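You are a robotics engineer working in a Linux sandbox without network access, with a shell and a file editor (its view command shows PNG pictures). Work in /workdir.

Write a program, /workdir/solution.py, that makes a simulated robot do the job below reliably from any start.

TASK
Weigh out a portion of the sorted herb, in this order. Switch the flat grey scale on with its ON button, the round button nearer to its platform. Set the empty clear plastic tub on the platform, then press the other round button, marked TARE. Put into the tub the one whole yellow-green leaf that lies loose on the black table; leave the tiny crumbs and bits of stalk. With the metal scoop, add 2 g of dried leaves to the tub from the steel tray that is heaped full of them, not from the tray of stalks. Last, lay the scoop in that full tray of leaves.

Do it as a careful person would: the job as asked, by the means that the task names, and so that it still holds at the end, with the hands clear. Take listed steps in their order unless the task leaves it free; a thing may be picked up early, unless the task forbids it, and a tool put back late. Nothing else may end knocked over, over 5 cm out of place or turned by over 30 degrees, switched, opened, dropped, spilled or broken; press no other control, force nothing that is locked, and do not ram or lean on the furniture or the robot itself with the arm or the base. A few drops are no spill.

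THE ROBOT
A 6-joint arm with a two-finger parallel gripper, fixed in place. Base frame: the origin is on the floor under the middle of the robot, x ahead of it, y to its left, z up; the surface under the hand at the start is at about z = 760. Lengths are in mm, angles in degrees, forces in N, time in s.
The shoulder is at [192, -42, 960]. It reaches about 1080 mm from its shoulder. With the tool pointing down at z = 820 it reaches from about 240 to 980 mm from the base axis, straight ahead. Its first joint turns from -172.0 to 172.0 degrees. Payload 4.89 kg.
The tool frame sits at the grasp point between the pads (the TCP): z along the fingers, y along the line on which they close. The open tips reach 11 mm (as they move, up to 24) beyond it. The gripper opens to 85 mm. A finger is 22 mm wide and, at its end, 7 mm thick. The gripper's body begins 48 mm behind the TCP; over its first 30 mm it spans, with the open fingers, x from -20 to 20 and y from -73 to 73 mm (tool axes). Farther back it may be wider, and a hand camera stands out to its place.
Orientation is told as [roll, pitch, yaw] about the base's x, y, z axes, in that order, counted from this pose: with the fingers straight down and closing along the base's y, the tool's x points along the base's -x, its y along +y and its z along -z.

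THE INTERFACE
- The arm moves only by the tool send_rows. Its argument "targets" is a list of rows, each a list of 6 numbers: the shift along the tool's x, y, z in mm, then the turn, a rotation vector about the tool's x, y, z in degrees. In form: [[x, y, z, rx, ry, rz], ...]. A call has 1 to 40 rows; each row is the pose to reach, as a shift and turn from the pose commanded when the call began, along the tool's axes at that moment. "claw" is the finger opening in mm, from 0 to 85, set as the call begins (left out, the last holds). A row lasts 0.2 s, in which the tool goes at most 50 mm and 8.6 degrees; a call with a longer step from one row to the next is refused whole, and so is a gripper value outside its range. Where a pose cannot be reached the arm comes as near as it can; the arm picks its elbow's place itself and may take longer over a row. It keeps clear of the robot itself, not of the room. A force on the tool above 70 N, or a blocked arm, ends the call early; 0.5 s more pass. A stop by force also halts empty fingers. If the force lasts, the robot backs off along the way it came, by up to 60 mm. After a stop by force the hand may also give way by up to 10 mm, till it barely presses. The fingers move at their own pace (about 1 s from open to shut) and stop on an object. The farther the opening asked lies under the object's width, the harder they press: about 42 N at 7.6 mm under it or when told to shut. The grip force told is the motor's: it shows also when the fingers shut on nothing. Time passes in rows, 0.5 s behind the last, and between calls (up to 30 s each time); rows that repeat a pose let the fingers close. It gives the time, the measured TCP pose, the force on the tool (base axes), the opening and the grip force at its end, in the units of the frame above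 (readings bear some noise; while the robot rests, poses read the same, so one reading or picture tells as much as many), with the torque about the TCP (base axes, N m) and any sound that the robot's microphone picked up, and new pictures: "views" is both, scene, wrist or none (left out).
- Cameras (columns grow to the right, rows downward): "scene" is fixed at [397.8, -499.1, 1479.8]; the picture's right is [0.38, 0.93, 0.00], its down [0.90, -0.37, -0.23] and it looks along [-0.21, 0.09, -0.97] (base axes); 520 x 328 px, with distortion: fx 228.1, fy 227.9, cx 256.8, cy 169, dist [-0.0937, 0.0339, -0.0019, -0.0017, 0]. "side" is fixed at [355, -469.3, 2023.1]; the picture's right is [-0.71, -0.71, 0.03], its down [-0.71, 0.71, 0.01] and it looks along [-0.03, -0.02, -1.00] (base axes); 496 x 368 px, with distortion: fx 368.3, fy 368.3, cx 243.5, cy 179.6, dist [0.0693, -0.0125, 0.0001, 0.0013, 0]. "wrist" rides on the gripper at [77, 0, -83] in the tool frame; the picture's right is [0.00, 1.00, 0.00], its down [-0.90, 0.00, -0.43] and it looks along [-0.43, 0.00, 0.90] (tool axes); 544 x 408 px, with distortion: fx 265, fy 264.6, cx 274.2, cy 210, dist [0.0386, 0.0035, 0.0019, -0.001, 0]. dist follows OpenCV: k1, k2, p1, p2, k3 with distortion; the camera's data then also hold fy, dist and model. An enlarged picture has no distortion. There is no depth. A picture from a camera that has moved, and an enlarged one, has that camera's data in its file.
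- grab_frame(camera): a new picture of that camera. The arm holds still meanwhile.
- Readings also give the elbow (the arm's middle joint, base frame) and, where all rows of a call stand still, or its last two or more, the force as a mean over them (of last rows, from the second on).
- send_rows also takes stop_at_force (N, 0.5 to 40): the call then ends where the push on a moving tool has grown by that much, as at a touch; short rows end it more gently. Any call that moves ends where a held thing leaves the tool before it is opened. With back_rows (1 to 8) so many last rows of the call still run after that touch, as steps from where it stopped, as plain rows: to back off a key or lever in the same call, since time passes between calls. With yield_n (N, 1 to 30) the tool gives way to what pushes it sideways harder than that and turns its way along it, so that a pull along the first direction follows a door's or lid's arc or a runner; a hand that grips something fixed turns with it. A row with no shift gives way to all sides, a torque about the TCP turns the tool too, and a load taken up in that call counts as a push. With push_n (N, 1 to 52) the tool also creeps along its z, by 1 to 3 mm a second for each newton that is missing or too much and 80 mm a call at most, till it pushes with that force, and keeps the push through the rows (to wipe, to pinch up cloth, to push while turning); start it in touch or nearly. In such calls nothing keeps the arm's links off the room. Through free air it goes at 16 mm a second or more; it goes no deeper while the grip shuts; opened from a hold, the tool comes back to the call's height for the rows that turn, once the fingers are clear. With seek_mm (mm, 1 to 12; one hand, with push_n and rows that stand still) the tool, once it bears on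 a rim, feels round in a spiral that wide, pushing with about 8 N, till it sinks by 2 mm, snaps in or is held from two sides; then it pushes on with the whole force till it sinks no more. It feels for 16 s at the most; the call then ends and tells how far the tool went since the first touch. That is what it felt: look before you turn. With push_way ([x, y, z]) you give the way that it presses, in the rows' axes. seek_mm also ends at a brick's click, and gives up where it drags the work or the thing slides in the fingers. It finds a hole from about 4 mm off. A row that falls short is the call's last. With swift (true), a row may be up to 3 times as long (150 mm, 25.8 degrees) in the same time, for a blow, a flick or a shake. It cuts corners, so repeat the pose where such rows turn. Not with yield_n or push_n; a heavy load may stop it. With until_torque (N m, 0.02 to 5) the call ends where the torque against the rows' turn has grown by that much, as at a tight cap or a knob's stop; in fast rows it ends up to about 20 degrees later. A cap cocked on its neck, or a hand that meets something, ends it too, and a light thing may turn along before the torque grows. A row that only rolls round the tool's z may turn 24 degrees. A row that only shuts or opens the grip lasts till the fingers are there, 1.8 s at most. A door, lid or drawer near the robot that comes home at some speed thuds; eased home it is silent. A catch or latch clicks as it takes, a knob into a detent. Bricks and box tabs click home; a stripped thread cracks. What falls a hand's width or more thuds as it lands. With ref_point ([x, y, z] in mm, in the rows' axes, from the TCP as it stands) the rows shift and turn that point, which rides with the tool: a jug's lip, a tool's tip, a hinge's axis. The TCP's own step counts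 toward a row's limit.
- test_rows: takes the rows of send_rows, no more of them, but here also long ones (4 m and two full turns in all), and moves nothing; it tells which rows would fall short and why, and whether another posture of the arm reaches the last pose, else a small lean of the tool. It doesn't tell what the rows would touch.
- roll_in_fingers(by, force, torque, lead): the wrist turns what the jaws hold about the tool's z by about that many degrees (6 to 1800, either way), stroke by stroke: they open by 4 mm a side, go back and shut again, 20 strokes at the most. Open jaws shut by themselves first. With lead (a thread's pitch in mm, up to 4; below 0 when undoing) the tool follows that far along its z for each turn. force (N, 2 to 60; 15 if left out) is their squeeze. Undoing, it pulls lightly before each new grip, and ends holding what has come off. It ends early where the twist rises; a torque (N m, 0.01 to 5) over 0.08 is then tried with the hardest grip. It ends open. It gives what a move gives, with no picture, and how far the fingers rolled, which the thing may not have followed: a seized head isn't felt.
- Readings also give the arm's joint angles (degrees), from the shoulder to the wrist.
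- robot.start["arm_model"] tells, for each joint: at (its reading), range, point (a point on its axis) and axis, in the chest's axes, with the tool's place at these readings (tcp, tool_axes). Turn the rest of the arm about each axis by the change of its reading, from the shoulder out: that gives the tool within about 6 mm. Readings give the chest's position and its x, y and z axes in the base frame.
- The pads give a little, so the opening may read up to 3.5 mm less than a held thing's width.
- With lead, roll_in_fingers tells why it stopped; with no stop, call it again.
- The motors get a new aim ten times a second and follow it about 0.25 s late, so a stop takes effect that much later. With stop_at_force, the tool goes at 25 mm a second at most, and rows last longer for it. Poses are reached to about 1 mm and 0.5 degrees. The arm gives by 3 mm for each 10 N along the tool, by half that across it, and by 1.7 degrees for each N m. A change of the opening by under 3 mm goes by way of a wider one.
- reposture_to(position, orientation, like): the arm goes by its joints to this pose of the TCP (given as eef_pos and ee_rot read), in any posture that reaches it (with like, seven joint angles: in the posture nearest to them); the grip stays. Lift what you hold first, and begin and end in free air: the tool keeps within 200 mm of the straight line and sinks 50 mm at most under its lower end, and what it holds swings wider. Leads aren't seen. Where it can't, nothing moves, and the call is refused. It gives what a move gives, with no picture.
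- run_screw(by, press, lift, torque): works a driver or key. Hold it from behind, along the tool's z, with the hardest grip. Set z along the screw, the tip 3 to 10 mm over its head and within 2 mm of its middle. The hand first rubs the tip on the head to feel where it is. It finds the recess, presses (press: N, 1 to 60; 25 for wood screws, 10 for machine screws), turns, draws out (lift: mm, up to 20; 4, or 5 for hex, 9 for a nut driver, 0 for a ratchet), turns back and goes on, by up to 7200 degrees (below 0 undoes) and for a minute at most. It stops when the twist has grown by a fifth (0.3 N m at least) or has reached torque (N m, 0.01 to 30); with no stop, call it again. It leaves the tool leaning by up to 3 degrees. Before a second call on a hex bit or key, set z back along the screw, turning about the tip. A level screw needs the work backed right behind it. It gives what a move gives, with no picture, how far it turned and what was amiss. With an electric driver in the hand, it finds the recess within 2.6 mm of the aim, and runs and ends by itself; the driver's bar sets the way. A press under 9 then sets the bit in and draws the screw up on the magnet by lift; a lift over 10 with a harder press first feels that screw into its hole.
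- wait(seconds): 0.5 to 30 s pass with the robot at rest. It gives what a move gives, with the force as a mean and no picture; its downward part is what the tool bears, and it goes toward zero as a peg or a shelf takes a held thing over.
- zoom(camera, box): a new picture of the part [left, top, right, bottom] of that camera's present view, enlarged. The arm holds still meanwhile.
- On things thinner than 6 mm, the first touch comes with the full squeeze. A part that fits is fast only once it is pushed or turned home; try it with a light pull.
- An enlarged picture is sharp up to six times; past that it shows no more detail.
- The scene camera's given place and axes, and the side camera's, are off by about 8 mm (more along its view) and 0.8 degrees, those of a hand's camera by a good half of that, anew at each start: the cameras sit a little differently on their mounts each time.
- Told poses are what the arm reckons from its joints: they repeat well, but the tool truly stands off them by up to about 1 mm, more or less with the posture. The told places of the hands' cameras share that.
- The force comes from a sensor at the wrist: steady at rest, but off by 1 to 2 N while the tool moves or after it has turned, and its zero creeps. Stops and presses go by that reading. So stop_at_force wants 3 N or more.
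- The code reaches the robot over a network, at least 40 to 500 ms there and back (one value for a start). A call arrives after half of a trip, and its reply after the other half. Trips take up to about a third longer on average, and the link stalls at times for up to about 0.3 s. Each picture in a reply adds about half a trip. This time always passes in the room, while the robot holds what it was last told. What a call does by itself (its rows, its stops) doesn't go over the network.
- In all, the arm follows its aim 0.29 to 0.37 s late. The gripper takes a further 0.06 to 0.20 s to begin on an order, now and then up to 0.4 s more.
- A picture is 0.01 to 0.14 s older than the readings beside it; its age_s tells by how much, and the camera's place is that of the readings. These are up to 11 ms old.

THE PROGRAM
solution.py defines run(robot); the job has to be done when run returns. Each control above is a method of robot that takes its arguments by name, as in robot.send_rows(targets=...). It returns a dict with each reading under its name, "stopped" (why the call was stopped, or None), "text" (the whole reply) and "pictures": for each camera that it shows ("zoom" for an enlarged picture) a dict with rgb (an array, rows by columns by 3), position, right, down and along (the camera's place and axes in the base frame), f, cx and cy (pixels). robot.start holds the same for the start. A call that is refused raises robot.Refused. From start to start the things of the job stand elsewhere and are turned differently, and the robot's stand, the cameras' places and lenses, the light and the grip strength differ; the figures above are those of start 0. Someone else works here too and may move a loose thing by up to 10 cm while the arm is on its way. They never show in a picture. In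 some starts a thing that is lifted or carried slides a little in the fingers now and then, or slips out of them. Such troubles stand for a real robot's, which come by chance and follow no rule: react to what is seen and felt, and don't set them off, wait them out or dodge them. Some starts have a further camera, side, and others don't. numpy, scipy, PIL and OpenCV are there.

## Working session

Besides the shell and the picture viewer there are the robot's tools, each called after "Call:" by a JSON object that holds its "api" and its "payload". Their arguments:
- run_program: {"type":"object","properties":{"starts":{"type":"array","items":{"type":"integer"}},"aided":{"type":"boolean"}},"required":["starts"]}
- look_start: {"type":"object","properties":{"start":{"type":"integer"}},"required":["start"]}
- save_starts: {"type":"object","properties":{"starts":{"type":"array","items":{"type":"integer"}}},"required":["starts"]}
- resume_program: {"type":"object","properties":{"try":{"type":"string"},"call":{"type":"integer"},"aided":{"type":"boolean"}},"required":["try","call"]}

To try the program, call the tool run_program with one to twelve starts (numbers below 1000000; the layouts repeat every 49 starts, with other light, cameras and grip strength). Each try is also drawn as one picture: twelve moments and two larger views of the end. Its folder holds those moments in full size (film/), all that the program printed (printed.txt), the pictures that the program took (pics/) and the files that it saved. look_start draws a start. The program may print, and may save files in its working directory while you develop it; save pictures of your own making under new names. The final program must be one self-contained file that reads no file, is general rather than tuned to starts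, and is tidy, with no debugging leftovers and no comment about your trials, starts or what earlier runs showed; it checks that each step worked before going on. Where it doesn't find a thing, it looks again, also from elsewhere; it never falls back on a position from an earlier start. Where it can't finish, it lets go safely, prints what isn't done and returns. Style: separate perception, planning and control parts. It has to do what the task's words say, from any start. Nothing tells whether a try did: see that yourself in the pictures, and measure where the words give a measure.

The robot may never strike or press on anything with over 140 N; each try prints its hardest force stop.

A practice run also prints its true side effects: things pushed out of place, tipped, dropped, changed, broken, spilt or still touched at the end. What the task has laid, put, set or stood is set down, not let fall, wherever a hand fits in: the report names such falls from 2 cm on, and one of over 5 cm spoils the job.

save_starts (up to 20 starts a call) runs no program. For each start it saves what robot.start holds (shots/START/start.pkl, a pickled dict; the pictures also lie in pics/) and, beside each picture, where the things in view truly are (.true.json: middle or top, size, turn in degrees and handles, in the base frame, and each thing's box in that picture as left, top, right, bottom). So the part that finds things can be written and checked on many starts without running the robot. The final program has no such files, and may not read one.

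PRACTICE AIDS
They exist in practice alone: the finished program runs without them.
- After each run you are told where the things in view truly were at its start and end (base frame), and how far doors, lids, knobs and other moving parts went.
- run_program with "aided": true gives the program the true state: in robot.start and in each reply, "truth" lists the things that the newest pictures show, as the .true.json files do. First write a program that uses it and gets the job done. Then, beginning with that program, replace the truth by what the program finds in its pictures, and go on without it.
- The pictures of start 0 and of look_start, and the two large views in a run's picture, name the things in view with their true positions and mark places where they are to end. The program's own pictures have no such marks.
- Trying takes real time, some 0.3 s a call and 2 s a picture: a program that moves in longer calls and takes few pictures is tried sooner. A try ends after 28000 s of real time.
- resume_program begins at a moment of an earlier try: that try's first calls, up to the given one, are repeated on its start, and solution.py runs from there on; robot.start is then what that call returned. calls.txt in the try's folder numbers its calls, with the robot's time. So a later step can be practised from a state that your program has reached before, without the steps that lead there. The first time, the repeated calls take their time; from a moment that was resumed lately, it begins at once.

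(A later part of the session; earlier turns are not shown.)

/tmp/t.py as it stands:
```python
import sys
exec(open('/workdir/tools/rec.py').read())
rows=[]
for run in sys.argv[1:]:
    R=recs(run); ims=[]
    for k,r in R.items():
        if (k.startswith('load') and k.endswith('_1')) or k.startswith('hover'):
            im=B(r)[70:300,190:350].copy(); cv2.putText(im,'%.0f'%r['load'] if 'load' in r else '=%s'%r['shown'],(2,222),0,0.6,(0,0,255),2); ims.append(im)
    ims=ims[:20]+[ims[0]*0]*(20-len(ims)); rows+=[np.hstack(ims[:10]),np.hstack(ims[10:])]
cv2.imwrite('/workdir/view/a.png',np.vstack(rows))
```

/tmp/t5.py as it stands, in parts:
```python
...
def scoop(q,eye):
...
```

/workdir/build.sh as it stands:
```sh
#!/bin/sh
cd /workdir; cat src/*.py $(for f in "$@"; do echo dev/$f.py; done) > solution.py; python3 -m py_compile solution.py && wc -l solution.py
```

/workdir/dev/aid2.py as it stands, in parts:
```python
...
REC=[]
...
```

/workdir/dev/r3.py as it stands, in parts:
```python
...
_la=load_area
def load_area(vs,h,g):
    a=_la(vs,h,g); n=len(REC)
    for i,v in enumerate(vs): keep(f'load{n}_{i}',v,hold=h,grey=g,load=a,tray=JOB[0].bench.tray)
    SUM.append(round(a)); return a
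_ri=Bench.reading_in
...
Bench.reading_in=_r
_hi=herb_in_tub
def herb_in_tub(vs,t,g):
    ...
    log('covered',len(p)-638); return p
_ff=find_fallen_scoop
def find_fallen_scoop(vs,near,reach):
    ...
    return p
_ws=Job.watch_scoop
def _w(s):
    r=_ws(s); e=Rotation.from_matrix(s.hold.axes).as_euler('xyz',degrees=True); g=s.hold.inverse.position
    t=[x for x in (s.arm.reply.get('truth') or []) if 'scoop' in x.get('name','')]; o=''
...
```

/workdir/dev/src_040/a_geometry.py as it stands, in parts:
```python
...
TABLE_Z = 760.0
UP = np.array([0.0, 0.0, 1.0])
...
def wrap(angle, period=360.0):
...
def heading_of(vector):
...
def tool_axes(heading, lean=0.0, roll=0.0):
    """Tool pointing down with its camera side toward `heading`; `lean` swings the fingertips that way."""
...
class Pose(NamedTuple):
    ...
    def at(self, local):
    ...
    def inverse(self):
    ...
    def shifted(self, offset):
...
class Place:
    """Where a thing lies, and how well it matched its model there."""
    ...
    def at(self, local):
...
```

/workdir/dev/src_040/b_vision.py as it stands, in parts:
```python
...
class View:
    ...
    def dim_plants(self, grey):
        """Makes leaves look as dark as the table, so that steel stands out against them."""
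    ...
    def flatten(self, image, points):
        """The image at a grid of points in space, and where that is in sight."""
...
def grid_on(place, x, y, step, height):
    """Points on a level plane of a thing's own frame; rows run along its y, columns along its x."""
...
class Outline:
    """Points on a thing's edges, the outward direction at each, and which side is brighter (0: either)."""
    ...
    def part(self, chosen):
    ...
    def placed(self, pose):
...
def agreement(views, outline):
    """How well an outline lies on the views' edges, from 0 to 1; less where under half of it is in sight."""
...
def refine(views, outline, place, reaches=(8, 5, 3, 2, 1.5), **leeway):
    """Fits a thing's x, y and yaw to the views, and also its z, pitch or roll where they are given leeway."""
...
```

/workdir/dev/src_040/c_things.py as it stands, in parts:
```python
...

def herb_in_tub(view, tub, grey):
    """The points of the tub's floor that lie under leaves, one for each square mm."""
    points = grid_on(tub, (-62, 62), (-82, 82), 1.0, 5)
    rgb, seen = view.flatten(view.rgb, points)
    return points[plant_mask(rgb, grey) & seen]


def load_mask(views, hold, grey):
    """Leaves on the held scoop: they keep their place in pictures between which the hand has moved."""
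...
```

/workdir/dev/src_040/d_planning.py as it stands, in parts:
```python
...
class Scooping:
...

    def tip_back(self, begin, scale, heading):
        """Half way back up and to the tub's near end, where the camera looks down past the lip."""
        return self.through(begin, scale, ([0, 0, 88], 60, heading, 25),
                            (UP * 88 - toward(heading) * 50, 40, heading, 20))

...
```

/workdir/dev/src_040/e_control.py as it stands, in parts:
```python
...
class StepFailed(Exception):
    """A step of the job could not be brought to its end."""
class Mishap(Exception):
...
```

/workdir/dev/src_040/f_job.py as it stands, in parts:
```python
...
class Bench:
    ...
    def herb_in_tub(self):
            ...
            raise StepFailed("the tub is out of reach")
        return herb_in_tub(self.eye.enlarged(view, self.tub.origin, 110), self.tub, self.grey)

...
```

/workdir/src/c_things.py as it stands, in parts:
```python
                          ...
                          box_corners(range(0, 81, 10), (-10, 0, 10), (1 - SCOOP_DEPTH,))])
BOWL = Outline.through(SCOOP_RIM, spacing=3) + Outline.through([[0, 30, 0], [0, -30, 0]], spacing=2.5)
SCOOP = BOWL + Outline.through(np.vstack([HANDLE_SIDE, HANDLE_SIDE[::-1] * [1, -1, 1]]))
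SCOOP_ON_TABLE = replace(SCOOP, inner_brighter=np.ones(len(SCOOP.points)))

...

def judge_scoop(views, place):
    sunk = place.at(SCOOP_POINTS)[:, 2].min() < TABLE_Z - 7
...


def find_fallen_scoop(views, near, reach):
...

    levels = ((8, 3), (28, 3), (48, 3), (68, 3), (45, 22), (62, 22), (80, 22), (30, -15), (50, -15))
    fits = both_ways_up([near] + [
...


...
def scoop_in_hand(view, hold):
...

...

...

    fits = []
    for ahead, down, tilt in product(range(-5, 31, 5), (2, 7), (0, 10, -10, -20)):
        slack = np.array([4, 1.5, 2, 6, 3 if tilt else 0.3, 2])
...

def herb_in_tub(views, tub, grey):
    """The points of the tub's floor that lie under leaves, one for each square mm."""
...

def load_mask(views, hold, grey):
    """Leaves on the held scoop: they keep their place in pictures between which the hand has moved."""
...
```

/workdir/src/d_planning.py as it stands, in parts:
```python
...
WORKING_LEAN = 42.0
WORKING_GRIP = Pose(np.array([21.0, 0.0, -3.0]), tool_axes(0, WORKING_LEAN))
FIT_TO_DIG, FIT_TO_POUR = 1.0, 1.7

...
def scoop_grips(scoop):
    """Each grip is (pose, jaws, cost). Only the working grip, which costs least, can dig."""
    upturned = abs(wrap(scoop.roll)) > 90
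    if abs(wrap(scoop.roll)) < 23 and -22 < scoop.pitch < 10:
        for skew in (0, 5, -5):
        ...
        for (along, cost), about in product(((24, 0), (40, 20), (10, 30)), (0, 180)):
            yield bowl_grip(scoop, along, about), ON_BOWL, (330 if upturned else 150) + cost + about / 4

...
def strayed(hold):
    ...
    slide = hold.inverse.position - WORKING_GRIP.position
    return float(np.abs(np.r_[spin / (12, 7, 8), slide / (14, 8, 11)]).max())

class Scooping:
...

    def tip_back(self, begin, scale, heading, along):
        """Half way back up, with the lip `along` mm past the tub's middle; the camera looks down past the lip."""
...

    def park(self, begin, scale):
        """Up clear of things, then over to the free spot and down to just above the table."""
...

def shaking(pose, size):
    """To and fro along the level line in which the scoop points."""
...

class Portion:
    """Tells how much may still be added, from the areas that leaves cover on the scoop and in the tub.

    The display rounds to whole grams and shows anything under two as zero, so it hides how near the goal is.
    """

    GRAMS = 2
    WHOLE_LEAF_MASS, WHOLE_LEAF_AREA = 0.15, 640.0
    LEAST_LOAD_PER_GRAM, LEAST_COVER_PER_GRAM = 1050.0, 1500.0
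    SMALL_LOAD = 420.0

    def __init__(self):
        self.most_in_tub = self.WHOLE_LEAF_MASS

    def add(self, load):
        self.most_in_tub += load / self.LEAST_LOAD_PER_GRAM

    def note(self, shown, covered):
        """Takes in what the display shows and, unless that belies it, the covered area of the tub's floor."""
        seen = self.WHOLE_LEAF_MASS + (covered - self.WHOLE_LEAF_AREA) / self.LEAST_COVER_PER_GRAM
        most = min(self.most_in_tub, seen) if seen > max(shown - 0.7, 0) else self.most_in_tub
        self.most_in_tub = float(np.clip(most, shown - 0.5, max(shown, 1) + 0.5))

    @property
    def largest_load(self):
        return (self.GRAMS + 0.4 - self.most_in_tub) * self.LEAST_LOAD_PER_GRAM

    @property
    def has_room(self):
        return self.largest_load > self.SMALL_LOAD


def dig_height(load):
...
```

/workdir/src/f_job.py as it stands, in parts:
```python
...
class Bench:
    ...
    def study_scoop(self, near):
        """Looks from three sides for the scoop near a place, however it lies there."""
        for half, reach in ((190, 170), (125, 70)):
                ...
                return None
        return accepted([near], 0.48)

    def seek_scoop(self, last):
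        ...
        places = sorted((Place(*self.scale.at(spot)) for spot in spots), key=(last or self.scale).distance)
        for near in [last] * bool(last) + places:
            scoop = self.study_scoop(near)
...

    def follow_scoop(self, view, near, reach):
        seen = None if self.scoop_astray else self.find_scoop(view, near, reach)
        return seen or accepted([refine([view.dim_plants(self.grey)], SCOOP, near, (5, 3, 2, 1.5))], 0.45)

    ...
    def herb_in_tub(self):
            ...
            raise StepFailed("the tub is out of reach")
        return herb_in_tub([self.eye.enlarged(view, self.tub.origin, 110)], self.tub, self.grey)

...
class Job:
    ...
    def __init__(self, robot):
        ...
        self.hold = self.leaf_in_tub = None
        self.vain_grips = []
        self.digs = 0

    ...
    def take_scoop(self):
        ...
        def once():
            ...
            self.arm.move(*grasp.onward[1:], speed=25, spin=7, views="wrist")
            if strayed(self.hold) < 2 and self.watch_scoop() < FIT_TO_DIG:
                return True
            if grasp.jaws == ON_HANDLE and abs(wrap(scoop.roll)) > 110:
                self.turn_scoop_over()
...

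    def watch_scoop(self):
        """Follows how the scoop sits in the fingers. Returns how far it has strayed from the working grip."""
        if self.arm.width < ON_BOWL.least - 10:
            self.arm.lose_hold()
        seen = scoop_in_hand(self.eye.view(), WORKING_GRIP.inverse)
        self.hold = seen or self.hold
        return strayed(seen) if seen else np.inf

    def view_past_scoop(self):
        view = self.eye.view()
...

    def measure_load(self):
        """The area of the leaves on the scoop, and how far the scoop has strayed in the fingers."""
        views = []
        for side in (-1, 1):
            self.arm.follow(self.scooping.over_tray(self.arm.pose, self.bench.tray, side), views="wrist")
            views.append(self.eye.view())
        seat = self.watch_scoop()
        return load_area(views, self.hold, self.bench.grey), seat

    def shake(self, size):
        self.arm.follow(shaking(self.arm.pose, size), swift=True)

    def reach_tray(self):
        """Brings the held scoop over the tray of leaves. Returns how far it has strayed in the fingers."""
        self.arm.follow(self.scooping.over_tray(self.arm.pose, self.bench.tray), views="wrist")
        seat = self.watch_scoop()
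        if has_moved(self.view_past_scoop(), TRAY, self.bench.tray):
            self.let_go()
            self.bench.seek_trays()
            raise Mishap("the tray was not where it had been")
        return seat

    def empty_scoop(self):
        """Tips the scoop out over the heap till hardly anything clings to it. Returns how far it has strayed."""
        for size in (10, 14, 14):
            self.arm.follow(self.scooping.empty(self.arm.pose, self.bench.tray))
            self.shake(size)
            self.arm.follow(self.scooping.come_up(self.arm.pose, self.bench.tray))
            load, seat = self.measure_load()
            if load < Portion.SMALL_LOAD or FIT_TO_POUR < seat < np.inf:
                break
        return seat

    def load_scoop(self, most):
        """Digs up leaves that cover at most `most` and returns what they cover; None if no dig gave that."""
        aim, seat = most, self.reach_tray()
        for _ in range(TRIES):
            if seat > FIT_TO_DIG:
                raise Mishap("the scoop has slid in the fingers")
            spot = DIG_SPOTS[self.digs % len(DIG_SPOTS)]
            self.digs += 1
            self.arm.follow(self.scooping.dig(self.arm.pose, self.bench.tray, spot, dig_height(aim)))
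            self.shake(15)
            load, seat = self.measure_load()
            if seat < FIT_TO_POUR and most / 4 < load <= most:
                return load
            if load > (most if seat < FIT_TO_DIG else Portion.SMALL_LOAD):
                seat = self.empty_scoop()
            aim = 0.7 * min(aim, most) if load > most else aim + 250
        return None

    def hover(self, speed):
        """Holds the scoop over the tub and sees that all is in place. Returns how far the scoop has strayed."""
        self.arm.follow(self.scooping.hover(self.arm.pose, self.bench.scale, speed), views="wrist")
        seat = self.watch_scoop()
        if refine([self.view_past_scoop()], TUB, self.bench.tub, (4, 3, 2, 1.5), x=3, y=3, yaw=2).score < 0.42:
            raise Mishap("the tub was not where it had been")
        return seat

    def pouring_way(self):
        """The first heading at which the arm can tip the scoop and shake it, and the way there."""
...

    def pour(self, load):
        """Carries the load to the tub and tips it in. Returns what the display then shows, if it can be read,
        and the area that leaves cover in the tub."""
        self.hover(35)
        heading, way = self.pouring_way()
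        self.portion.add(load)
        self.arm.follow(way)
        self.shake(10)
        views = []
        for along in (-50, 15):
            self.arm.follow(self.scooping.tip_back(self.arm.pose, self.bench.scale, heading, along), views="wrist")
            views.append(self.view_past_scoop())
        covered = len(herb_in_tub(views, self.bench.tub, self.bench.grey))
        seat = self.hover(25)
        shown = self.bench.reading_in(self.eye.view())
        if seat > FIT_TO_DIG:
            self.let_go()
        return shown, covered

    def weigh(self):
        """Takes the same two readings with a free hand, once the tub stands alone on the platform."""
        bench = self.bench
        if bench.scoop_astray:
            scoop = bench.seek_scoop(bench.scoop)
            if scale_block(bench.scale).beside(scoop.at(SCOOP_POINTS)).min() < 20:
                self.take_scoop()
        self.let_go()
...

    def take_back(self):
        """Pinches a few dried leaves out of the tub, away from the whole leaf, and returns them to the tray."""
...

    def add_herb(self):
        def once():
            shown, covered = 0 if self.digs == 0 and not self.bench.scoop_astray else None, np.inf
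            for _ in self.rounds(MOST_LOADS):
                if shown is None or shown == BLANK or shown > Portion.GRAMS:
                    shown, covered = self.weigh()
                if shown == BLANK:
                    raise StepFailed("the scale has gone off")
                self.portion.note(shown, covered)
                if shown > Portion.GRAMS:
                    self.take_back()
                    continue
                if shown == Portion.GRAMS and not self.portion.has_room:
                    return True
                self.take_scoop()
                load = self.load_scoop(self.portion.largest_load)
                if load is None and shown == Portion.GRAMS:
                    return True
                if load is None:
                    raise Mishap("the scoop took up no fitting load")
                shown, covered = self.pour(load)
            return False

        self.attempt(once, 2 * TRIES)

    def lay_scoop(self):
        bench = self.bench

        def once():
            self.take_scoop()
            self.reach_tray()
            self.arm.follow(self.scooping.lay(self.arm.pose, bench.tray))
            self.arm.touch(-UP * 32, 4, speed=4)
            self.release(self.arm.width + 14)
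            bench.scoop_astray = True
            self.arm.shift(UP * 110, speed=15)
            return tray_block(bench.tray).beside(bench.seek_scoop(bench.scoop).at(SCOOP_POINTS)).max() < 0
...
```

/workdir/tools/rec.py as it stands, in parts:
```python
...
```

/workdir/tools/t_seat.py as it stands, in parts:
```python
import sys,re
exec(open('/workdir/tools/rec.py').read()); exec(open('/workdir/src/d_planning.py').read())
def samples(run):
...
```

```bash
cd /workdir && sed -i 's/ims=ims\[:20\]+\[ims\[0\]\*0\]\*(20-len(ims)); rows+=\[np.hstack(ims\[:10\]),np.hstack(ims\[10:\])\]/ims=ims[:10]+[ims[0]*0]*(10-len(ims)); rows+=[np.hstack(ims[:10])]/; s/70:300/40:270/' /tmp/t.py && cp /tmp/t.py tools/t_strip.py && python3 tools/t_strip.py 040_start7 040_start12 040_start18
```

```text
(no output)
```

View /workdir/view/a.png

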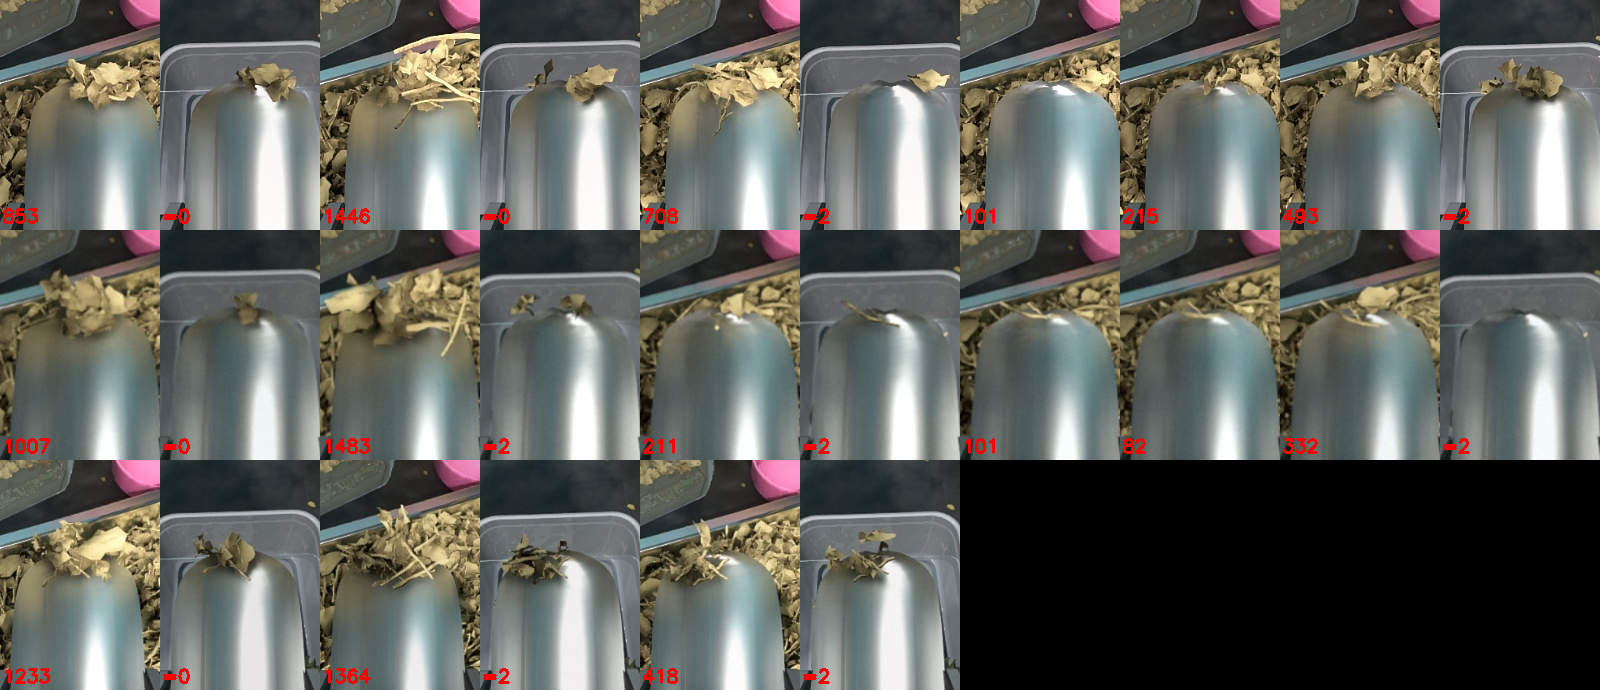

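```bash
cd /workdir && cat tools/t_fall3.py | head -30; grep -l "r1[6-9][0-9] s\|r-1[6-9][0-9] s" runs/*/log.txt; cat > /tmp/t.py <<'E'
exec(open('/workdir/tools/rec.py').read())
R=recs('042_start21'); F=[k for k in R if k.startswith('fallen')]; print(F[:12])
vs=[R[k]['v'].dim_plants(R[k]['grey']) for k in F[3:6]]; p=R[F[3]]['found']; print(p)
x,y,_=SCOOP.points.T; side, handle = (x > 1) & (x < 70), x < -1
parts = (x >= 70, np.abs(x) <= 1, side & (y > 0), side & (y < 0), handle & (y > 0), handle & (y <= 0))
for v in vs: print(np.round([agreement([v],SCOOP.part(q).placed(p.pose)) for q in parts],2)*100)
cv2.imwrite('/workdir/view/a.png',np.hstack([crop(v,[SCOOP.placed(p.pose)],size=(530,450),pad=40) for v in vs]))
E
python3 /tmp/t.py
```

```text
exec(open('/workdir/tools/t_fall2.py').read().split('def cands')[0])
def one(c):
    vs,near,_=load(c); t=time.time(); p=find_fallen_scoop(vs,near,150); return p,time.time()-t
if __name__=='__main__':
    with Pool(2) as pool: res=pool.map(one,CASES)
    for c,(p,t) in zip(CASES,res): print(c,'%.0fs'%t,p and 'z%.0f p%.0f r%.0f s%.2f'%(p.z-760,p.pitch,wrap(p.roll),p.score))
runs/024_start9/log.txt
runs/025_start0/log.txt
runs/025_start3/log.txt
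runs/025_start7/log.txt
runs/033_start1/log.txt
runs/033_start35/log.txt
runs/040_start26/log.txt
runs/040_start35/log.txt
runs/042_start21/log.txt
['fallen31_0', 'fallen31_1', 'fallen31_2', 'fallen34_0', 'fallen34_1', 'fallen34_2', 'fallen37_0', 'fallen37_1', 'fallen37_2', 'fallen40_0', 'fallen40_1', 'fallen40_2']
Place(x=340.2874909478522, y=-326.5029281777186, z=761.4186155280685, yaw=50.27754475656753, pitch=0.8101420848858755, roll=179.73226098043293, score=0.47820965362307216)
[54. 62. 38. 46. 48. 57.]
[58. 13. 46. 73. 62. 36.]
[54. 35. 27. 61. 59. 45.]
```

View /workdir/view/a.png

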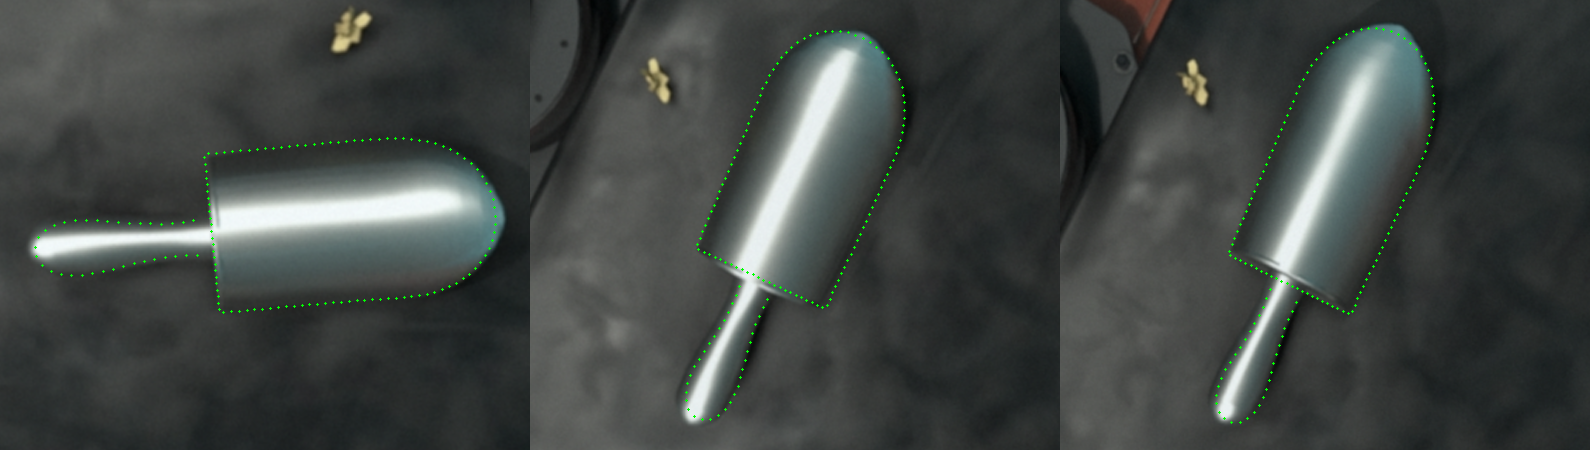

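```bash
cd /workdir && python3 tools/t_fall3.py > /tmp/before.txt; cat > /tmp/e4.py <<'E'
exec(open('/workdir/tools/ed.py').read())
edit('c_things.py',
(('BOWL = Outline.through(SCOOP_RIM','SCOOP_ON_TABLE ='),
'''RIM = Outline.through(SCOOP_RIM, spacing=3)
HANDLE = Outline.through(np.vstack([HANDLE_SIDE, HANDLE_SIDE[::-1] * [1, -1, 1]]))
BOWL = RIM + Outline.through([[0, 30, 0], [0, -30, 0]], spacing=2.5)
SCOOP = BOWL + HANDLE
UPTURNED_SCOOP = RIM + HANDLE + Outline.through(
    [[0, 30 * np.cos(a), -SCOOP_DEPTH * np.sin(a)] for a in np.radians(range(15, 166, 15))], spacing=3)
'''),
(('def judge_scoop(views, place):','    levels = ((8, 3)'),
'''def is_upturned(scoop):
    return abs(wrap(scoop.roll)) > 90


def scoop_outline(scoop):
    return UPTURNED_SCOOP if is_upturned(scoop) else SCOOP


def fit_scoop(views, guess):
    place = refine(views, scoop_outline(guess), guess, z=12, pitch=12, roll=15)
    sunk = place.at(SCOOP_POINTS)[:, 2].min() < TABLE_Z - 7
    return replace(place, score=0.0 if sunk else agreement_by_parts(views, scoop_outline(guess), place.pose, 0.05))


def find_fallen_scoop(views, near, reach):
    """The likeliest pose of the scoop, also on other things or upside down, from views from several sides."""
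    def both_ways_up(places):
        return [fit_scoop(views, replace(place, roll=roll)) for place in places for roll in (0, 180)]

'''))
edit('d_planning.py',
('''    upturned = abs(wrap(scoop.roll)) > 90
''',''),('(330 if upturned else 150)','(330 if is_upturned(scoop) else 150)'))
edit('f_job.py',
('refine([view.dim_plants(self.grey)], SCOOP, near, (5, 3, 2, 1.5))], 0.45)','refine([view.dim_plants(self.grey)], scoop_outline(near), near, (5, 3, 2, 1.5))], 0.4)'))
E
python3 /tmp/e4.py; python3 tools/t_fall3.py > /tmp/after.txt; paste /tmp/before.txt <(cut -d')' -f2 /tmp/after.txt); cat > tools/t_fall4.py <<'E'
import sys
exec(open('/workdir/tools/rec.py').read())
for run,n in zip(sys.argv[1::2],sys.argv[2::2]):
    R=recs(run); F=[k for k in R if k.startswith('fallen')]; G={}
    for k in F: G.setdefault(k.split('_')[0],[]).append(R[k])
    for g,rs in list(G.items())[:int(n)]:
        vs=[r['v'].dim_plants(r['grey']) for r in rs]; o=rs[0]['found']; p=find_fallen_scoop(vs,rs[0]['near'],170 if vs[0].focal[0]<600 else 70)
        f=lambda p: p and '(%.0f,%.0f) z%.0f y%.0f p%.0f r%.0f s%.2f'%(p.x,p.y,p.z-760,p.yaw,p.pitch,wrap(p.roll),p.score)
        print(run,g,'%.0f'%vs[0].focal[0],f(o),'->',f(p))
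E
python3 tools/t_fall4.py 042_start21 11
```

```text
('033_start9', 9) 5s z73 p13 r1 s0.62	 5s z73 p13 r1 s0.62
('033_start1', 21) 4s z53 p25 r-179 s0.61	 5s z52 p24 r-179 s0.64
('025_start0', 2) 5s z39 p13 r175 s0.65	 5s z38 p13 r175 s0.66
('025_start0', 20) 4s z53 p-4 r-0 s0.44	 5s z53 p-4 r-0 s0.44
('025_start3', 16) 4s z17 p-3 r-172 s0.38	 6s z21 p-4 r-6 s0.40
('025_start7', 26) 5s z57 p-2 r8 s0.67	 5s z57 p-2 r8 s0.67
('025_start7', 29) 5s z59 p10 r-166 s0.40	 5s z62 p19 r-10 s0.39
('025_start35', 3) 5s z53 p-9 r-12 s0.62	 5s z53 p-9 r-12 s0.62
('033_start1', 0) 4s z26 p-2 r-16 s0.67	 5s z26 p-2 r-16 s0.67
('033_start1', 3) 5s z55 p15 r-10 s0.57	 5s z55 p15 r-10 s0.57
('025_start7', 0) 5s z58 p20 r8 s0.58	 5s z58 p20 r8 s0.58
('025_start3', 3) 5s z57 p9 r-10 s0.62	 5s z57 p9 r-10 s0.62
('025_start7', 12) 5s z59 p11 r-8 s0.66	 5s z59 p11 r-8 s0.66
('033_start9', 12) 5s z45 p3 r-5 s0.36	 5s z45 p3 r-5 s0.36
('033_start1', 27) 5s z90 p33 r174 s0.45	 5s z90 p30 r176 s0.46
('033_start1', 30) 5s z43 p-2 r-6 s0.41	 5s z52 p3 r178 s0.41
042_start21 fallen31 365 (340,-327) z5 y51 p4 r180 s0.46 -> (340,-326) z3 y50 p3 r180 s0.49
042_start21 fallen34 550 (340,-327) z1 y50 p1 r180 s0.48 -> (341,-325) z3 y49 p-1 r-174 s0.52
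042_start21 fallen37 365 (340,-327) z7 y51 p5 r-179 s0.48 -> (340,-325) z-0 y50 p0 r178 s0.49
042_start21 fallen40 548 (343,-328) z24 y48 p-5 r18 s0.47 -> (341,-326) z1 y50 p1 r180 s0.51
042_start21 fallen43 363 None -> None
042_start21 fallen46 363 (250,-487) z17 y225 p4 r173 s0.38 -> None
042_start21 fallen49 547 (243,-490) z47 y226 p-1 r-169 s0.38 -> (247,-488) z46 y225 p0 r-171 s0.38
042_start21 fallen52 374 None -> None
042_start21 fallen55 363 None -> None
042_start21 fallen58 374 None -> (433,-832) z8 y133 p-0 r-180 s0.36
042_start21 fallen61 362 None -> None
```

```bash
cd /workdir && cat > /tmp/e5.py <<'E'
exec(open('/workdir/tools/ed.py').read())
edit('c_things.py',
(('def herb_in_tub(views, tub, grey):','def load_mask'),
'''def herb_in_tub(view, tub, grey):
    """The points of the tub's floor that lie under leaves, one for each square mm."""
    points = grid_on(tub, (-62, 62), (-82, 82), 1.0, 5)
    rgb, seen = view.flatten(view.rgb, points)
    return points[plant_mask(rgb, grey) & seen]


'''),
('product(range(-5, 31, 5), (2, 7), (0, 10, -10, -20))','product(range(-5, 31, 5), (0, 5), (0, 10, -10, -20))'))
edit('d_planning.py',
('np.array([21.0, 0.0, -3.0])','np.array([21.0, 0.0, 0.0])'),
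('spin / (12, 7, 8), slide / (14, 8, 11)','spin / (14, 13, 8), slide / (14, 8, 9)'),
('FIT_TO_DIG, FIT_TO_POUR = 1.0, 1.7','FIT_TO_DIG, FIT_TO_POUR = 1.0, 1.6'),
(('    def tip_back(self, begin, scale, heading, along):','    def park('),
'''    def tip_back(self, begin, scale, heading):
        return self.through(begin, scale, ([0, 0, 88], 60, heading, 25))

'''),
(('class Portion:',None),
'''class Portion:
    """Tells how much may still be added, from the area that each load of leaves has covered on the scoop.

    The display rounds to whole grams and shows anything under two as zero, so it hides how near the goal is.
    """

    GRAMS = 2
    WHOLE_LEAF_MASS = 0.15
    LEAST_LOAD_PER_GRAM, SMALL_LOAD = 1050.0, 420.0

    def __init__(self):
        self.most_in_tub = self.WHOLE_LEAF_MASS

    def add(self, load):
        self.most_in_tub += load / self.LEAST_LOAD_PER_GRAM

    def note(self, shown):
        self.most_in_tub = float(np.clip(self.most_in_tub, shown - 0.5, max(shown, 1) + 0.5))

    @property
    def largest_load(self):
        return (self.GRAMS + 0.42 - self.most_in_tub) * self.LEAST_LOAD_PER_GRAM

    @property
    def has_room(self):
        return self.largest_load > self.SMALL_LOAD


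def dig_height(load):
    """The height of the lip with which a dig takes up somewhat less than a load."""
    return float(np.interp(load, (0, 500, 950, 1500, 2100), (27, 21, 16, 12, 8)))
'''))
edit('f_job.py',
('herb_in_tub([self.eye.enlarged(view, self.tub.origin, 110)], self.tub, self.grey)','herb_in_tub(self.eye.enlarged(view, self.tub.origin, 110), self.tub, self.grey)'),
('''        return accepted([near], 0.48)
''','''        return near
'''),
('''        """Looks from three sides for the scoop near a place, however it lies there."""''','''        """Looks from three sides for what is most like the scoop near a place, however it lies there."""'''),
(('        for near in [last] * bool(last) + places:','    def follow_scoop'),
'''        likely = []
        for near in [last] * bool(last) + places:
            likely += filter(None, [self.study_scoop(near)])
            if accepted(likely, 0.48):
                break
        scoop = accepted(likely, 0.42)
        if scoop is None:
            raise StepFailed("the scoop was not found")
        self.scoop, self.scoop_astray = scoop, not lies_flat(scoop) or self.taken(scoop.origin)
        return scoop

'''),
(('    def reach_tray(self):','    def hover(self, speed):'),
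'''    def reach_tray(self):
        """Brings the held scoop over the tray of leaves. Returns the area of what clings to it, and its seat."""
        clinging, seat = self.measure_load()
        if has_moved(self.view_past_scoop(), TRAY, self.bench.tray):
            self.let_go()
            self.bench.seek_trays()
            raise Mishap("the tray was not where it had been")
        return clinging, seat

    def empty_scoop(self):
        """Tips the scoop out over the heap. Returns the area of what still clings to it, and its seat."""
        self.arm.follow(self.scooping.empty(self.arm.pose, self.bench.tray))
        self.shake(12)
        self.arm.follow(self.scooping.come_up(self.arm.pose, self.bench.tray))
        return self.measure_load()

    def load_scoop(self, most, clinging, tries):
        """Digs up leaves that cover at most `most` more than what clings to the scoop already.

        Returns the area of all that is on the scoop then, or None if no dig gave a fitting load.
        A scoop that tilts in the fingers sinks at its back and keeps its lip in place, so digs go by the first grip.
        """
        digging, aim = Scooping(WORKING_GRIP.inverse), min(most, 1500)
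        for _ in range(tries):
            spot = DIG_SPOTS[self.digs % len(DIG_SPOTS)]
            self.digs += 1
            self.arm.follow(digging.dig(self.arm.pose, self.bench.tray, spot, dig_height(aim)))
            self.shake(15)
            load, seat = self.measure_load()
            too_much, too_little = load - clinging > most, load - clinging < min(most / 3, 400)
            if seat < FIT_TO_POUR and not too_much and not too_little:
                return load
            if too_much or (seat > FIT_TO_DIG and not too_little):
                clinging, seat = self.empty_scoop()
            if seat > FIT_TO_DIG:
                raise Mishap("the scoop has slid in the fingers")
            aim = 0.7 * min(aim, most) if too_much else aim + 300
        return None

'''),
(('    def hover(self, speed):','    def pouring_way'),
'''    def hover(self, speed):
        """Holds the scoop over the tub and sees that the tub is in its place."""
        self.arm.follow(self.scooping.hover(self.arm.pose, self.bench.scale, speed), views="wrist")
        self.watch_scoop()
        if refine([self.view_past_scoop()], TUB, self.bench.tub, (4, 3, 2, 1.5), x=3, y=3, yaw=2).score < 0.42:
            raise Mishap("the tub was not where it had been")

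'''),
(('    def pour(self, load):','    def take_back(self):'),
'''    def pour(self, load):
        """Carries the load to the tub and tips it in. Returns what the display then shows, if it can be read."""
        self.hover(35)
        heading, way = self.pouring_way()
        self.portion.add(load)
        self.arm.follow(way)
        self.shake(10)
        self.arm.follow(self.scooping.tip_back(self.arm.pose, self.bench.scale, heading))
        self.hover(25)
        return self.bench.reading_in(self.eye.view())

    def weigh(self):
        """Reads the display with a free hand, once the tub stands alone on the platform."""
        bench = self.bench
        if bench.scoop_astray:
            scoop = bench.seek_scoop(bench.scoop)
            if scale_block(bench.scale).beside(scoop.at(SCOOP_POINTS)).min() < 20:
                self.take_scoop()
        self.let_go()
        self.place_tub()
        shown = bench.reading()
        if shown == BLANK:
            raise StepFailed("the scale has gone off")
        return shown

'''),
(('    def add_herb(self):','    def lay_scoop(self):'),
'''    def add_herb(self):
        """Adds loads till the display shows the portion, then a little more if it may only just show it."""
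        portion = self.portion

        def once():
            shown, poured = 0 if self.digs == 0 and not self.bench.scoop_astray else None, 0
            for _ in self.rounds(MOST_LOADS):
                if shown is None or shown == BLANK or shown > portion.GRAMS:
                    shown, poured = self.weigh(), 0
                if shown > portion.GRAMS:
                    portion.note(shown)
                    self.take_back()
                    continue
                if shown == portion.GRAMS and not poured and not portion.has_room:
                    return True
                self.take_scoop()
                clinging, seat = self.reach_tray()
                portion.add(-min(clinging, poured))
                portion.note(shown)
                poured = 0
                if shown == portion.GRAMS and not portion.has_room:
                    return True
                if seat > FIT_TO_DIG:
                    self.let_go()
                    continue
                poured = self.load_scoop(portion.largest_load, clinging, TRIES // 2 if shown else TRIES)
                if poured is None and shown == portion.GRAMS:
                    return True
                if poured is None:
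                    raise Mishap("the scoop took up no fitting load")
                shown = self.pour(poured)
            return False

        self.attempt(once, 2 * TRIES)

'''))
E
python3 /tmp/e5.py; grep -n "claw': 35\|claw\": 35\|claw=35" runs/042_start0/calls.txt | head; sed -n '112,126p' runs/042_start0/calls.txt | cut -c1-200
```

```text
112 175.6 s send_rows
113 176.1 s test_rows
114 178.7 s send_rows
115 179.1 s test_rows
116 181.5 s send_rows
117 181.9 s test_rows
118 182.1 s test_rows
119 182.4 s test_rows
120 182.7 s test_rows
121 182.9 s test_rows
122 183.2 s test_rows
123 183.4 s test_rows
124 183.7 s test_rows
125 183.9 s test_rows
126 184.2 s test_rows
```

```bash
cd /workdir && cat > /tmp/e6.py <<'E'
exec(open('/workdir/tools/ed.py').read())
edit('f_job.py',
('''        self.vain_grips = []
''','''        self.seat = 0.0
        self.vain_grips = []
'''),
('''            if strayed(self.hold) < 2 and self.watch_scoop() < FIT_TO_DIG:
                return True
''','''            if strayed(self.hold) < 2:
                self.watch_scoop()
                if self.seat < FIT_TO_DIG:
                    return True
'''),
('abs(wrap(scoop.roll)) > 110','is_upturned(scoop)'),
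(('    def watch_scoop(self):','    def view_past_scoop'),
'''    def watch_scoop(self):
        """Follows how the scoop sits in the fingers, and how far that is from the working grip."""
        if self.arm.width < ON_BOWL.least - 10:
            self.arm.lose_hold()
        seen = scoop_in_hand(self.eye.view(), WORKING_GRIP.inverse)
        self.hold, self.seat = (seen, strayed(seen)) if seen else (self.hold, np.inf)

'''),
(('    def measure_load(self):','    def shake('),
'''    def measure_load(self):
        """The area of the leaves on the scoop, from two places over the tray."""
        views = []
        for side in (-1, 1):
            self.arm.follow(self.scooping.over_tray(self.arm.pose, self.bench.tray, side), views="wrist")
            views.append(self.eye.view())
        self.watch_scoop()
        return load_area(views, self.hold, self.bench.grey)

'''),
(('    def reach_tray(self):','    def hover(self, speed):'),
'''    def reach_tray(self):
        """Takes the scoop over the tray of leaves. Returns the area of the leaves that cling to it."""
        self.take_scoop()
        clinging = self.measure_load()
        if has_moved(self.view_past_scoop(), TRAY, self.bench.tray):
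            self.let_go()
            self.bench.seek_trays()
            raise Mishap("the tray was not where it had been")
        return clinging

    def empty_scoop(self):
        """Tips the scoop out over the heap. Returns the area of the leaves that still cling to it."""
        self.arm.follow(self.scooping.empty(self.arm.pose, self.bench.tray))
        self.shake(12)
        self.arm.follow(self.scooping.come_up(self.arm.pose, self.bench.tray))
        return self.measure_load()

    def load_scoop(self, most, tries):
        """Digs up leaves that cover at most `most`, besides those that cling to the scoop already.

        Returns the area of all that is on the scoop then, or None if no dig gave a fitting load.
        """
        clinging, aim = self.reach_tray(), min(most, 1500)
        if clinging > most:
            clinging = self.empty_scoop()
        for _ in range(tries):
            if self.seat > FIT_TO_DIG:
                self.let_go()
                clinging = self.reach_tray()
            spot = DIG_SPOTS[self.digs % len(DIG_SPOTS)]
            self.digs += 1
            self.arm.follow(DIGGING.dig(self.arm.pose, self.bench.tray, spot, dig_height(aim)))
            self.shake(15)
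            load = self.measure_load()
            if load - clinging < min(most / 3, 400):
                aim += 300
            elif load - clinging > most:
                clinging, aim = self.empty_scoop(), 0.7 * min(aim, most)
            elif self.seat > FIT_TO_POUR:
                clinging = self.empty_scoop()
            else:
                return load
        return None

'''),
('''        self.hover(25)
        return self.bench.reading_in(self.eye.view())
''','''        self.hover(25)
        view = self.eye.view()
        self.portion.add(-min(load, load_area([view], self.hold, self.bench.grey)))
        return self.bench.reading_in(view)
'''),
(('    def add_herb(self):','    def lay_scoop(self):'),
'''    def add_herb(self):
        """Adds loads till the display shows the portion, then a little more if it may only just show it."""
        portion = self.portion

        def once():
            shown = 0 if self.digs == 0 and not self.bench.scoop_astray else None
            for _ in self.rounds(MOST_LOADS):
                if shown is None or shown == BLANK or shown > portion.GRAMS:
                    shown = self.weigh()
                portion.note(shown)
                if shown > portion.GRAMS:
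                    self.take_back()
                    continue
                if shown == portion.GRAMS and not portion.has_room:
                    return True
                load = self.load_scoop(portion.largest_load, TRIES // 2 if shown else TRIES)
                if load is None and shown == portion.GRAMS:
                    return True
                if load is None:
                    raise Mishap("the scoop took up no fitting load")
                shown = self.pour(load)
            return False

        self.attempt(once, 2 * TRIES)

'''),
('''            self.take_scoop()
            self.reach_tray()
''','''            self.reach_tray()
            if self.seat > FIT_TO_POUR:
                raise Mishap("the scoop has slid in the fingers")
'''))
edit('d_planning.py',
('''def shaking(pose, size):''','''# A scoop that tilts in the fingers sinks at its back and keeps its lip in place, so digs go by the grip as taken.
DIGGING = Scooping(WORKING_GRIP.inverse)


def shaking(pose, size):'''))
s=open('/workdir/dev/r3.py').read()
i=s.index('_hi=herb_in_tub'); j=s.index('_ff=find_fallen')
s=s[:i]+s[j:]
s=s.replace("r=_ws(s); e=","_ws(s); r=s.seat; e=").replace("    return r\nJob.watch_scoop","Job.watch_scoop")
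s=s.replace("""    a=_la(vs,h,g); n=len(REC)
""","""    a=_la(vs,h,g); n=len(REC)
    if len(vs)==1: SUM.append(f'-{a:.0f}'); return a
""")
open('/workdir/dev/r3.py','w').write(s)
E
python3 /tmp/e6.py; cat > /tmp/t.py <<'E'
exec(open('/workdir/tools/rec.py').read())
for run in ('040_start7','040_start12','040_start18','042_start9','042_start29','042_start26'):
    print(run,[round(load_area([r['v']],r['hold'],g)) for R in [recs(run)] for g in [[r['grey'] for r in R.values() if 'grey' in r][0]] for k,r in R.items() if k.startswith('hover')])
E
python3 /tmp/t.py; sed -n '94,101p' runs/042_start0/calls.txt; cat tools/mkstate.py | head -20; cat dev/inj.py | head -30
```

```text
040_start7 [317, 307, 117, 399]
040_start12 [117, 135, 22, 0]
040_start18 [365, 362, 353]
042_start9 [0, 241, 219, 152, 150, 154, 338, 262, 149, 280, 180, 363, 347, 291, 292, 106]
042_start29 [124, 156, 177, 164, 63, 99, 215, 187, 21, 1, 115]
042_start26 [0, 153, 204, 6, 215, 88, 155, 0]
94 147.8 s send_rows
95 151.4 s send_rows
96 153.5 s send_rows
97 155.3 s send_rows
98 157.0 s send_rows
99 158.2 s send_rows
100 158.4 s test_rows
101 160.8 s send_rows
import sys
exec(open('/workdir/tools/rec.py').read())
R=recs(sys.argv[1]); a=[r for k,r in R.items() if k.startswith('load')][0]; h=[r for k,r in R.items() if k.startswith('hover')][0]
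f=lambda x:'np.array(%s)'%np.asarray(x).round(4).tolist()
P=lambda p:'Place(%s)'%','.join('%.3f'%v for v in vars(p).values())
print(f"def state(job):\n    b=job.bench; job.eye.mount={f(a['args'][3])}; b.grey={f(a['grey'])}; b.trays=[{P(a['tray'])}]; b.scale={P(h['scale'])}; b.tub={P(h['tub'])}\n    job.hold=Pose({f(a['hold'].position)},Rotation.from_matrix({f(a['hold'].axes)}).as_matrix()); job.arm.holding=True")
_fo=Arm.follow; INJ=dict(left=3,rng=None,due=None)
def _follow(s,poses,views=None,**o):
    j=JOB[0]
    if INJ['rng'] is None:
        INJ['rng']=np.random.default_rng(int(j.start['pictures']['wrist']['rgb'].sum())+SEED); INJ['due']=int(INJ['rng'].uniform(20,230))
    if s.holding and j.hold and 'claw' not in o and INJ['left']>0 and INJ.get('on',0)+(Scooping(j.hold).lean>25)>0:
        k=INJ['due']; INJ['due']-=len(poses)
        if k<len(poses):
            INJ['left']-=1; INJ['due']=int(INJ['rng'].uniform(20,230))
            if k>0 and not _fo(s,poses[:k],**o): return False
            w=s.width; lip=j.bench.scale.local(s.pose.at(Scooping(j.hold).lip)); log('INJECT',lip,_short(Place.of(s.pose@j.hold))); SUM.append('DROP%s'%lip.round().astype(int).tolist())
            _fo(s,poses[max(k,0):max(k,0)+3],claw=min(85,w+25),**{a:b for a,b in o.items() if a=='swift'}); _fo(s,[s.pose]*2,claw=0)
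            s.lose_hold()
    return _fo(s,poses,views,**o)
Arm.follow=_follow
SEED=0
```

```bash
cd /workdir && cat > dev/x1.py <<'E'
def run(robot):
    a=Arm(robot); e=Eye(a); low=a.pose; n=[0]
    def show(tag):
        a.follow([a.pose],views='wrist'); v=e.view(); t=[x for x in a.reply['truth'] if 'stemmed' in x['name']]
        print(tag,'w%.0f'%a.width,'h%.0f'%(a.pose.position[2]-760),t and (a.pose.inverse.at(t[0]['centre']).round(),t[0]['centre'][2]-760,t[0].get('tilt')))
        z=e.enlarged(v,a.pose.at([0,0,18]),45); cv2.imwrite(f'x{n[0]}.png',z.rgb[...,::-1]); n[0]+=1
    show('opened')
    a.shift(UP*15,speed=10); show('up 15')
    side=a.pose.axes[:,1]
    a.follow([a.pose.shifted(side*s) for s in (18,-18,18,-18,18,-18,0)],swift=True); show('shaken sideways')
    a.follow([a.pose.shifted(UP*s) for s in (30,0,30,0,30,0,0)],swift=True); show('shaken up')
    a.move(low.shifted(UP*2),speed=8); a.grip(0); show('shut'); a.grip(45); a.shift(UP*15,speed=10); show('open, up')
E
./build.sh x1
```

```text
1890 solution.py
```

Call:
{"api": "resume_program", "payload": {"try": "042_start0", "call": 97, "aided": true}}

```text
start 0: the program ran to its end; ended at 178 s after 19 calls; force stops 0; side effects: whole leaf is still touched; picture: runs/043_start0/film.png
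truly, at the start (base frame, mm): scale power button middle [190.0, -564.0, 777.0], slid to -0.0 (shut 0.0, open 2.0); weighing tub middle [-13.0, -790.0, 782.0], turned -51.0 degrees; scale platform top [269.0, -623.0, 781.0], turned -135.0 degrees; scale tare button middle [175.0, -549.0, 777.0], slid to -0.0 (shut 0.0, open 2.0); stemmed leaf middle [353.0, -508.0, 763.0], turned -1.0 degrees; tea scoop middle [479.0, -139.0, 777.0], turned -102.0 degrees; herb tray middle [661.0, -599.0, 782.0], turned -135.0 degrees; herb tray top [661.0, -599.0, 763.0], turned -135.0 degrees; kitchen scale middle [247.0, -601.0, 770.0], turned -135.0 degrees
truly, at the end (base frame, mm): scale power button middle [190.0, -564.0, 777.0], slid to -0.0 (shut 0.0, open 2.0); weighing tub middle [269.0, -624.0, 803.0], turned -46.0 degrees; scale platform top [269.0, -623.0, 781.0], turned -135.0 degrees; scale tare button middle [175.0, -549.0, 777.0], slid to -0.0 (shut 0.0, open 2.0); stemmed leaf middle [256.0, -649.0, 807.0], turned -27.0 degrees; tea scoop middle [479.0, -139.0, 777.0], turned -102.0 degrees; herb tray middle [661.0, -599.0, 782.0], turned -135.0 degrees; herb tray top [661.0, -599.0, 763.0], turned -135.0 degrees; kitchen scale middle [247.0, -601.0, 770.0], turned -135.0 degrees; leaf crumb middle [297.0, -764.0, 761.0], turned -125.0 degrees; stalk end middle [389.0, -604.0, 761.0], turned 15.0 degrees; stalk tray middle [517.0, -779.0, 782.0], turned -135.0 degrees; small screw lid middle [85.0, -919.0, 767.0], turned -135.0 degrees; open packing jar middle [78.0, -1018.0, 812.0], turned -120.0 degrees
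truly, parts that move: scale power button slides from 0 (shut) to 2 (open) mm: -0 at the start, -0 to 1.3 on the way, -0 at the end; scale tare button slides from 0 (shut) to 2 (open) mm: -0 at the start, -0 to 1.4 on the way, -0 at the end; syrup pump slides from 0 (shut) to 13 (open) mm: -0 at the start, -0 to -0 on the way, -0 at the end
opened w36 h49 (array([-2., -7., 19.]), 30.0, 13)
up 15 w36 h64 (array([-2., -7., 19.]), 45.0, 12)
shaken sideways w36 h64 (array([-3., -7., 20.]), 44.0, 11)
shaken up w36 h64 (array([-3., -7., 20.]), 44.0, 10)
shut w24 h51 (array([-3., -1., 22.]), 29.0, 9)
open, up w45 h66 (array([ -3., -11.,  19.]), 47.0, 10)
```

```bash
cd /workdir && P=runs/043_start0; python3 tools/mont.py 3 0.9 view/a.png $P/x0.png $P/x3.png $P/x5.png
```

```text
(no output)
```

View /workdir/view/a.png

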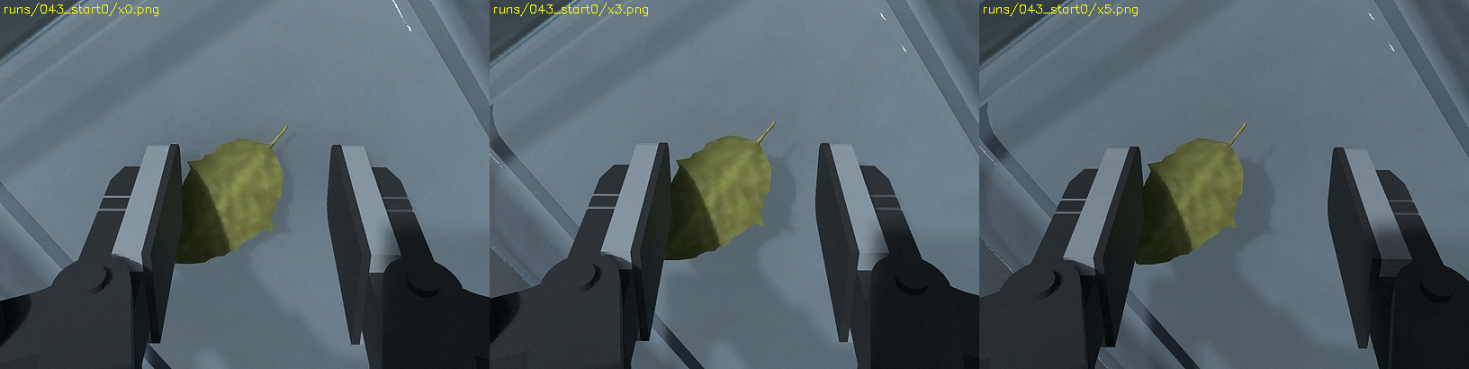

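```bash
cd /workdir && cat > dev/x1.py <<'E'
def run(robot):
    a=Arm(robot); e=Eye(a); low=a.pose; n=[0]; tub=Place(269.5,-623.5,781,-46)
    def show(tag):
        a.follow([a.pose],views='wrist'); v=e.view(); t=[x for x in a.reply['truth'] if 'stemmed' in x['name']]
        print(tag,'w%.0f'%a.width,'h%.0f'%(a.pose.position[2]-760),t and (a.pose.inverse.at(t[0]['centre']).round(),t[0]['centre'][2]-760,t[0].get('tilt')))
        cv2.imwrite(f'x{n[0]}.png',v.rgb[...,::-1]); n[0]+=1
    a.shift(UP*60,speed=15); show('up')
    h=heading_of(a.pose.axes[:,0]); k=round(wrap(h-tub.yaw)/90); axes=tool_axes(tub.yaw+90*k); d=(89.2,69.3)[k%2]
    def at(gap,depth): return Pose(tub.at([0,0,TUB_HEIGHT+22-depth])+axes[:,1]*(d-gap+22.5),axes)
    a.move(at(7,-15),speed=20,claw=45); show('above')
    a.move(at(7,16),speed=6); show('down')
    a.move(at(24,16),speed=8); show('inward')
    a.move(at(24,-15),speed=15); show('up')
E
./build.sh x1
```

```text
1891 solution.py
```

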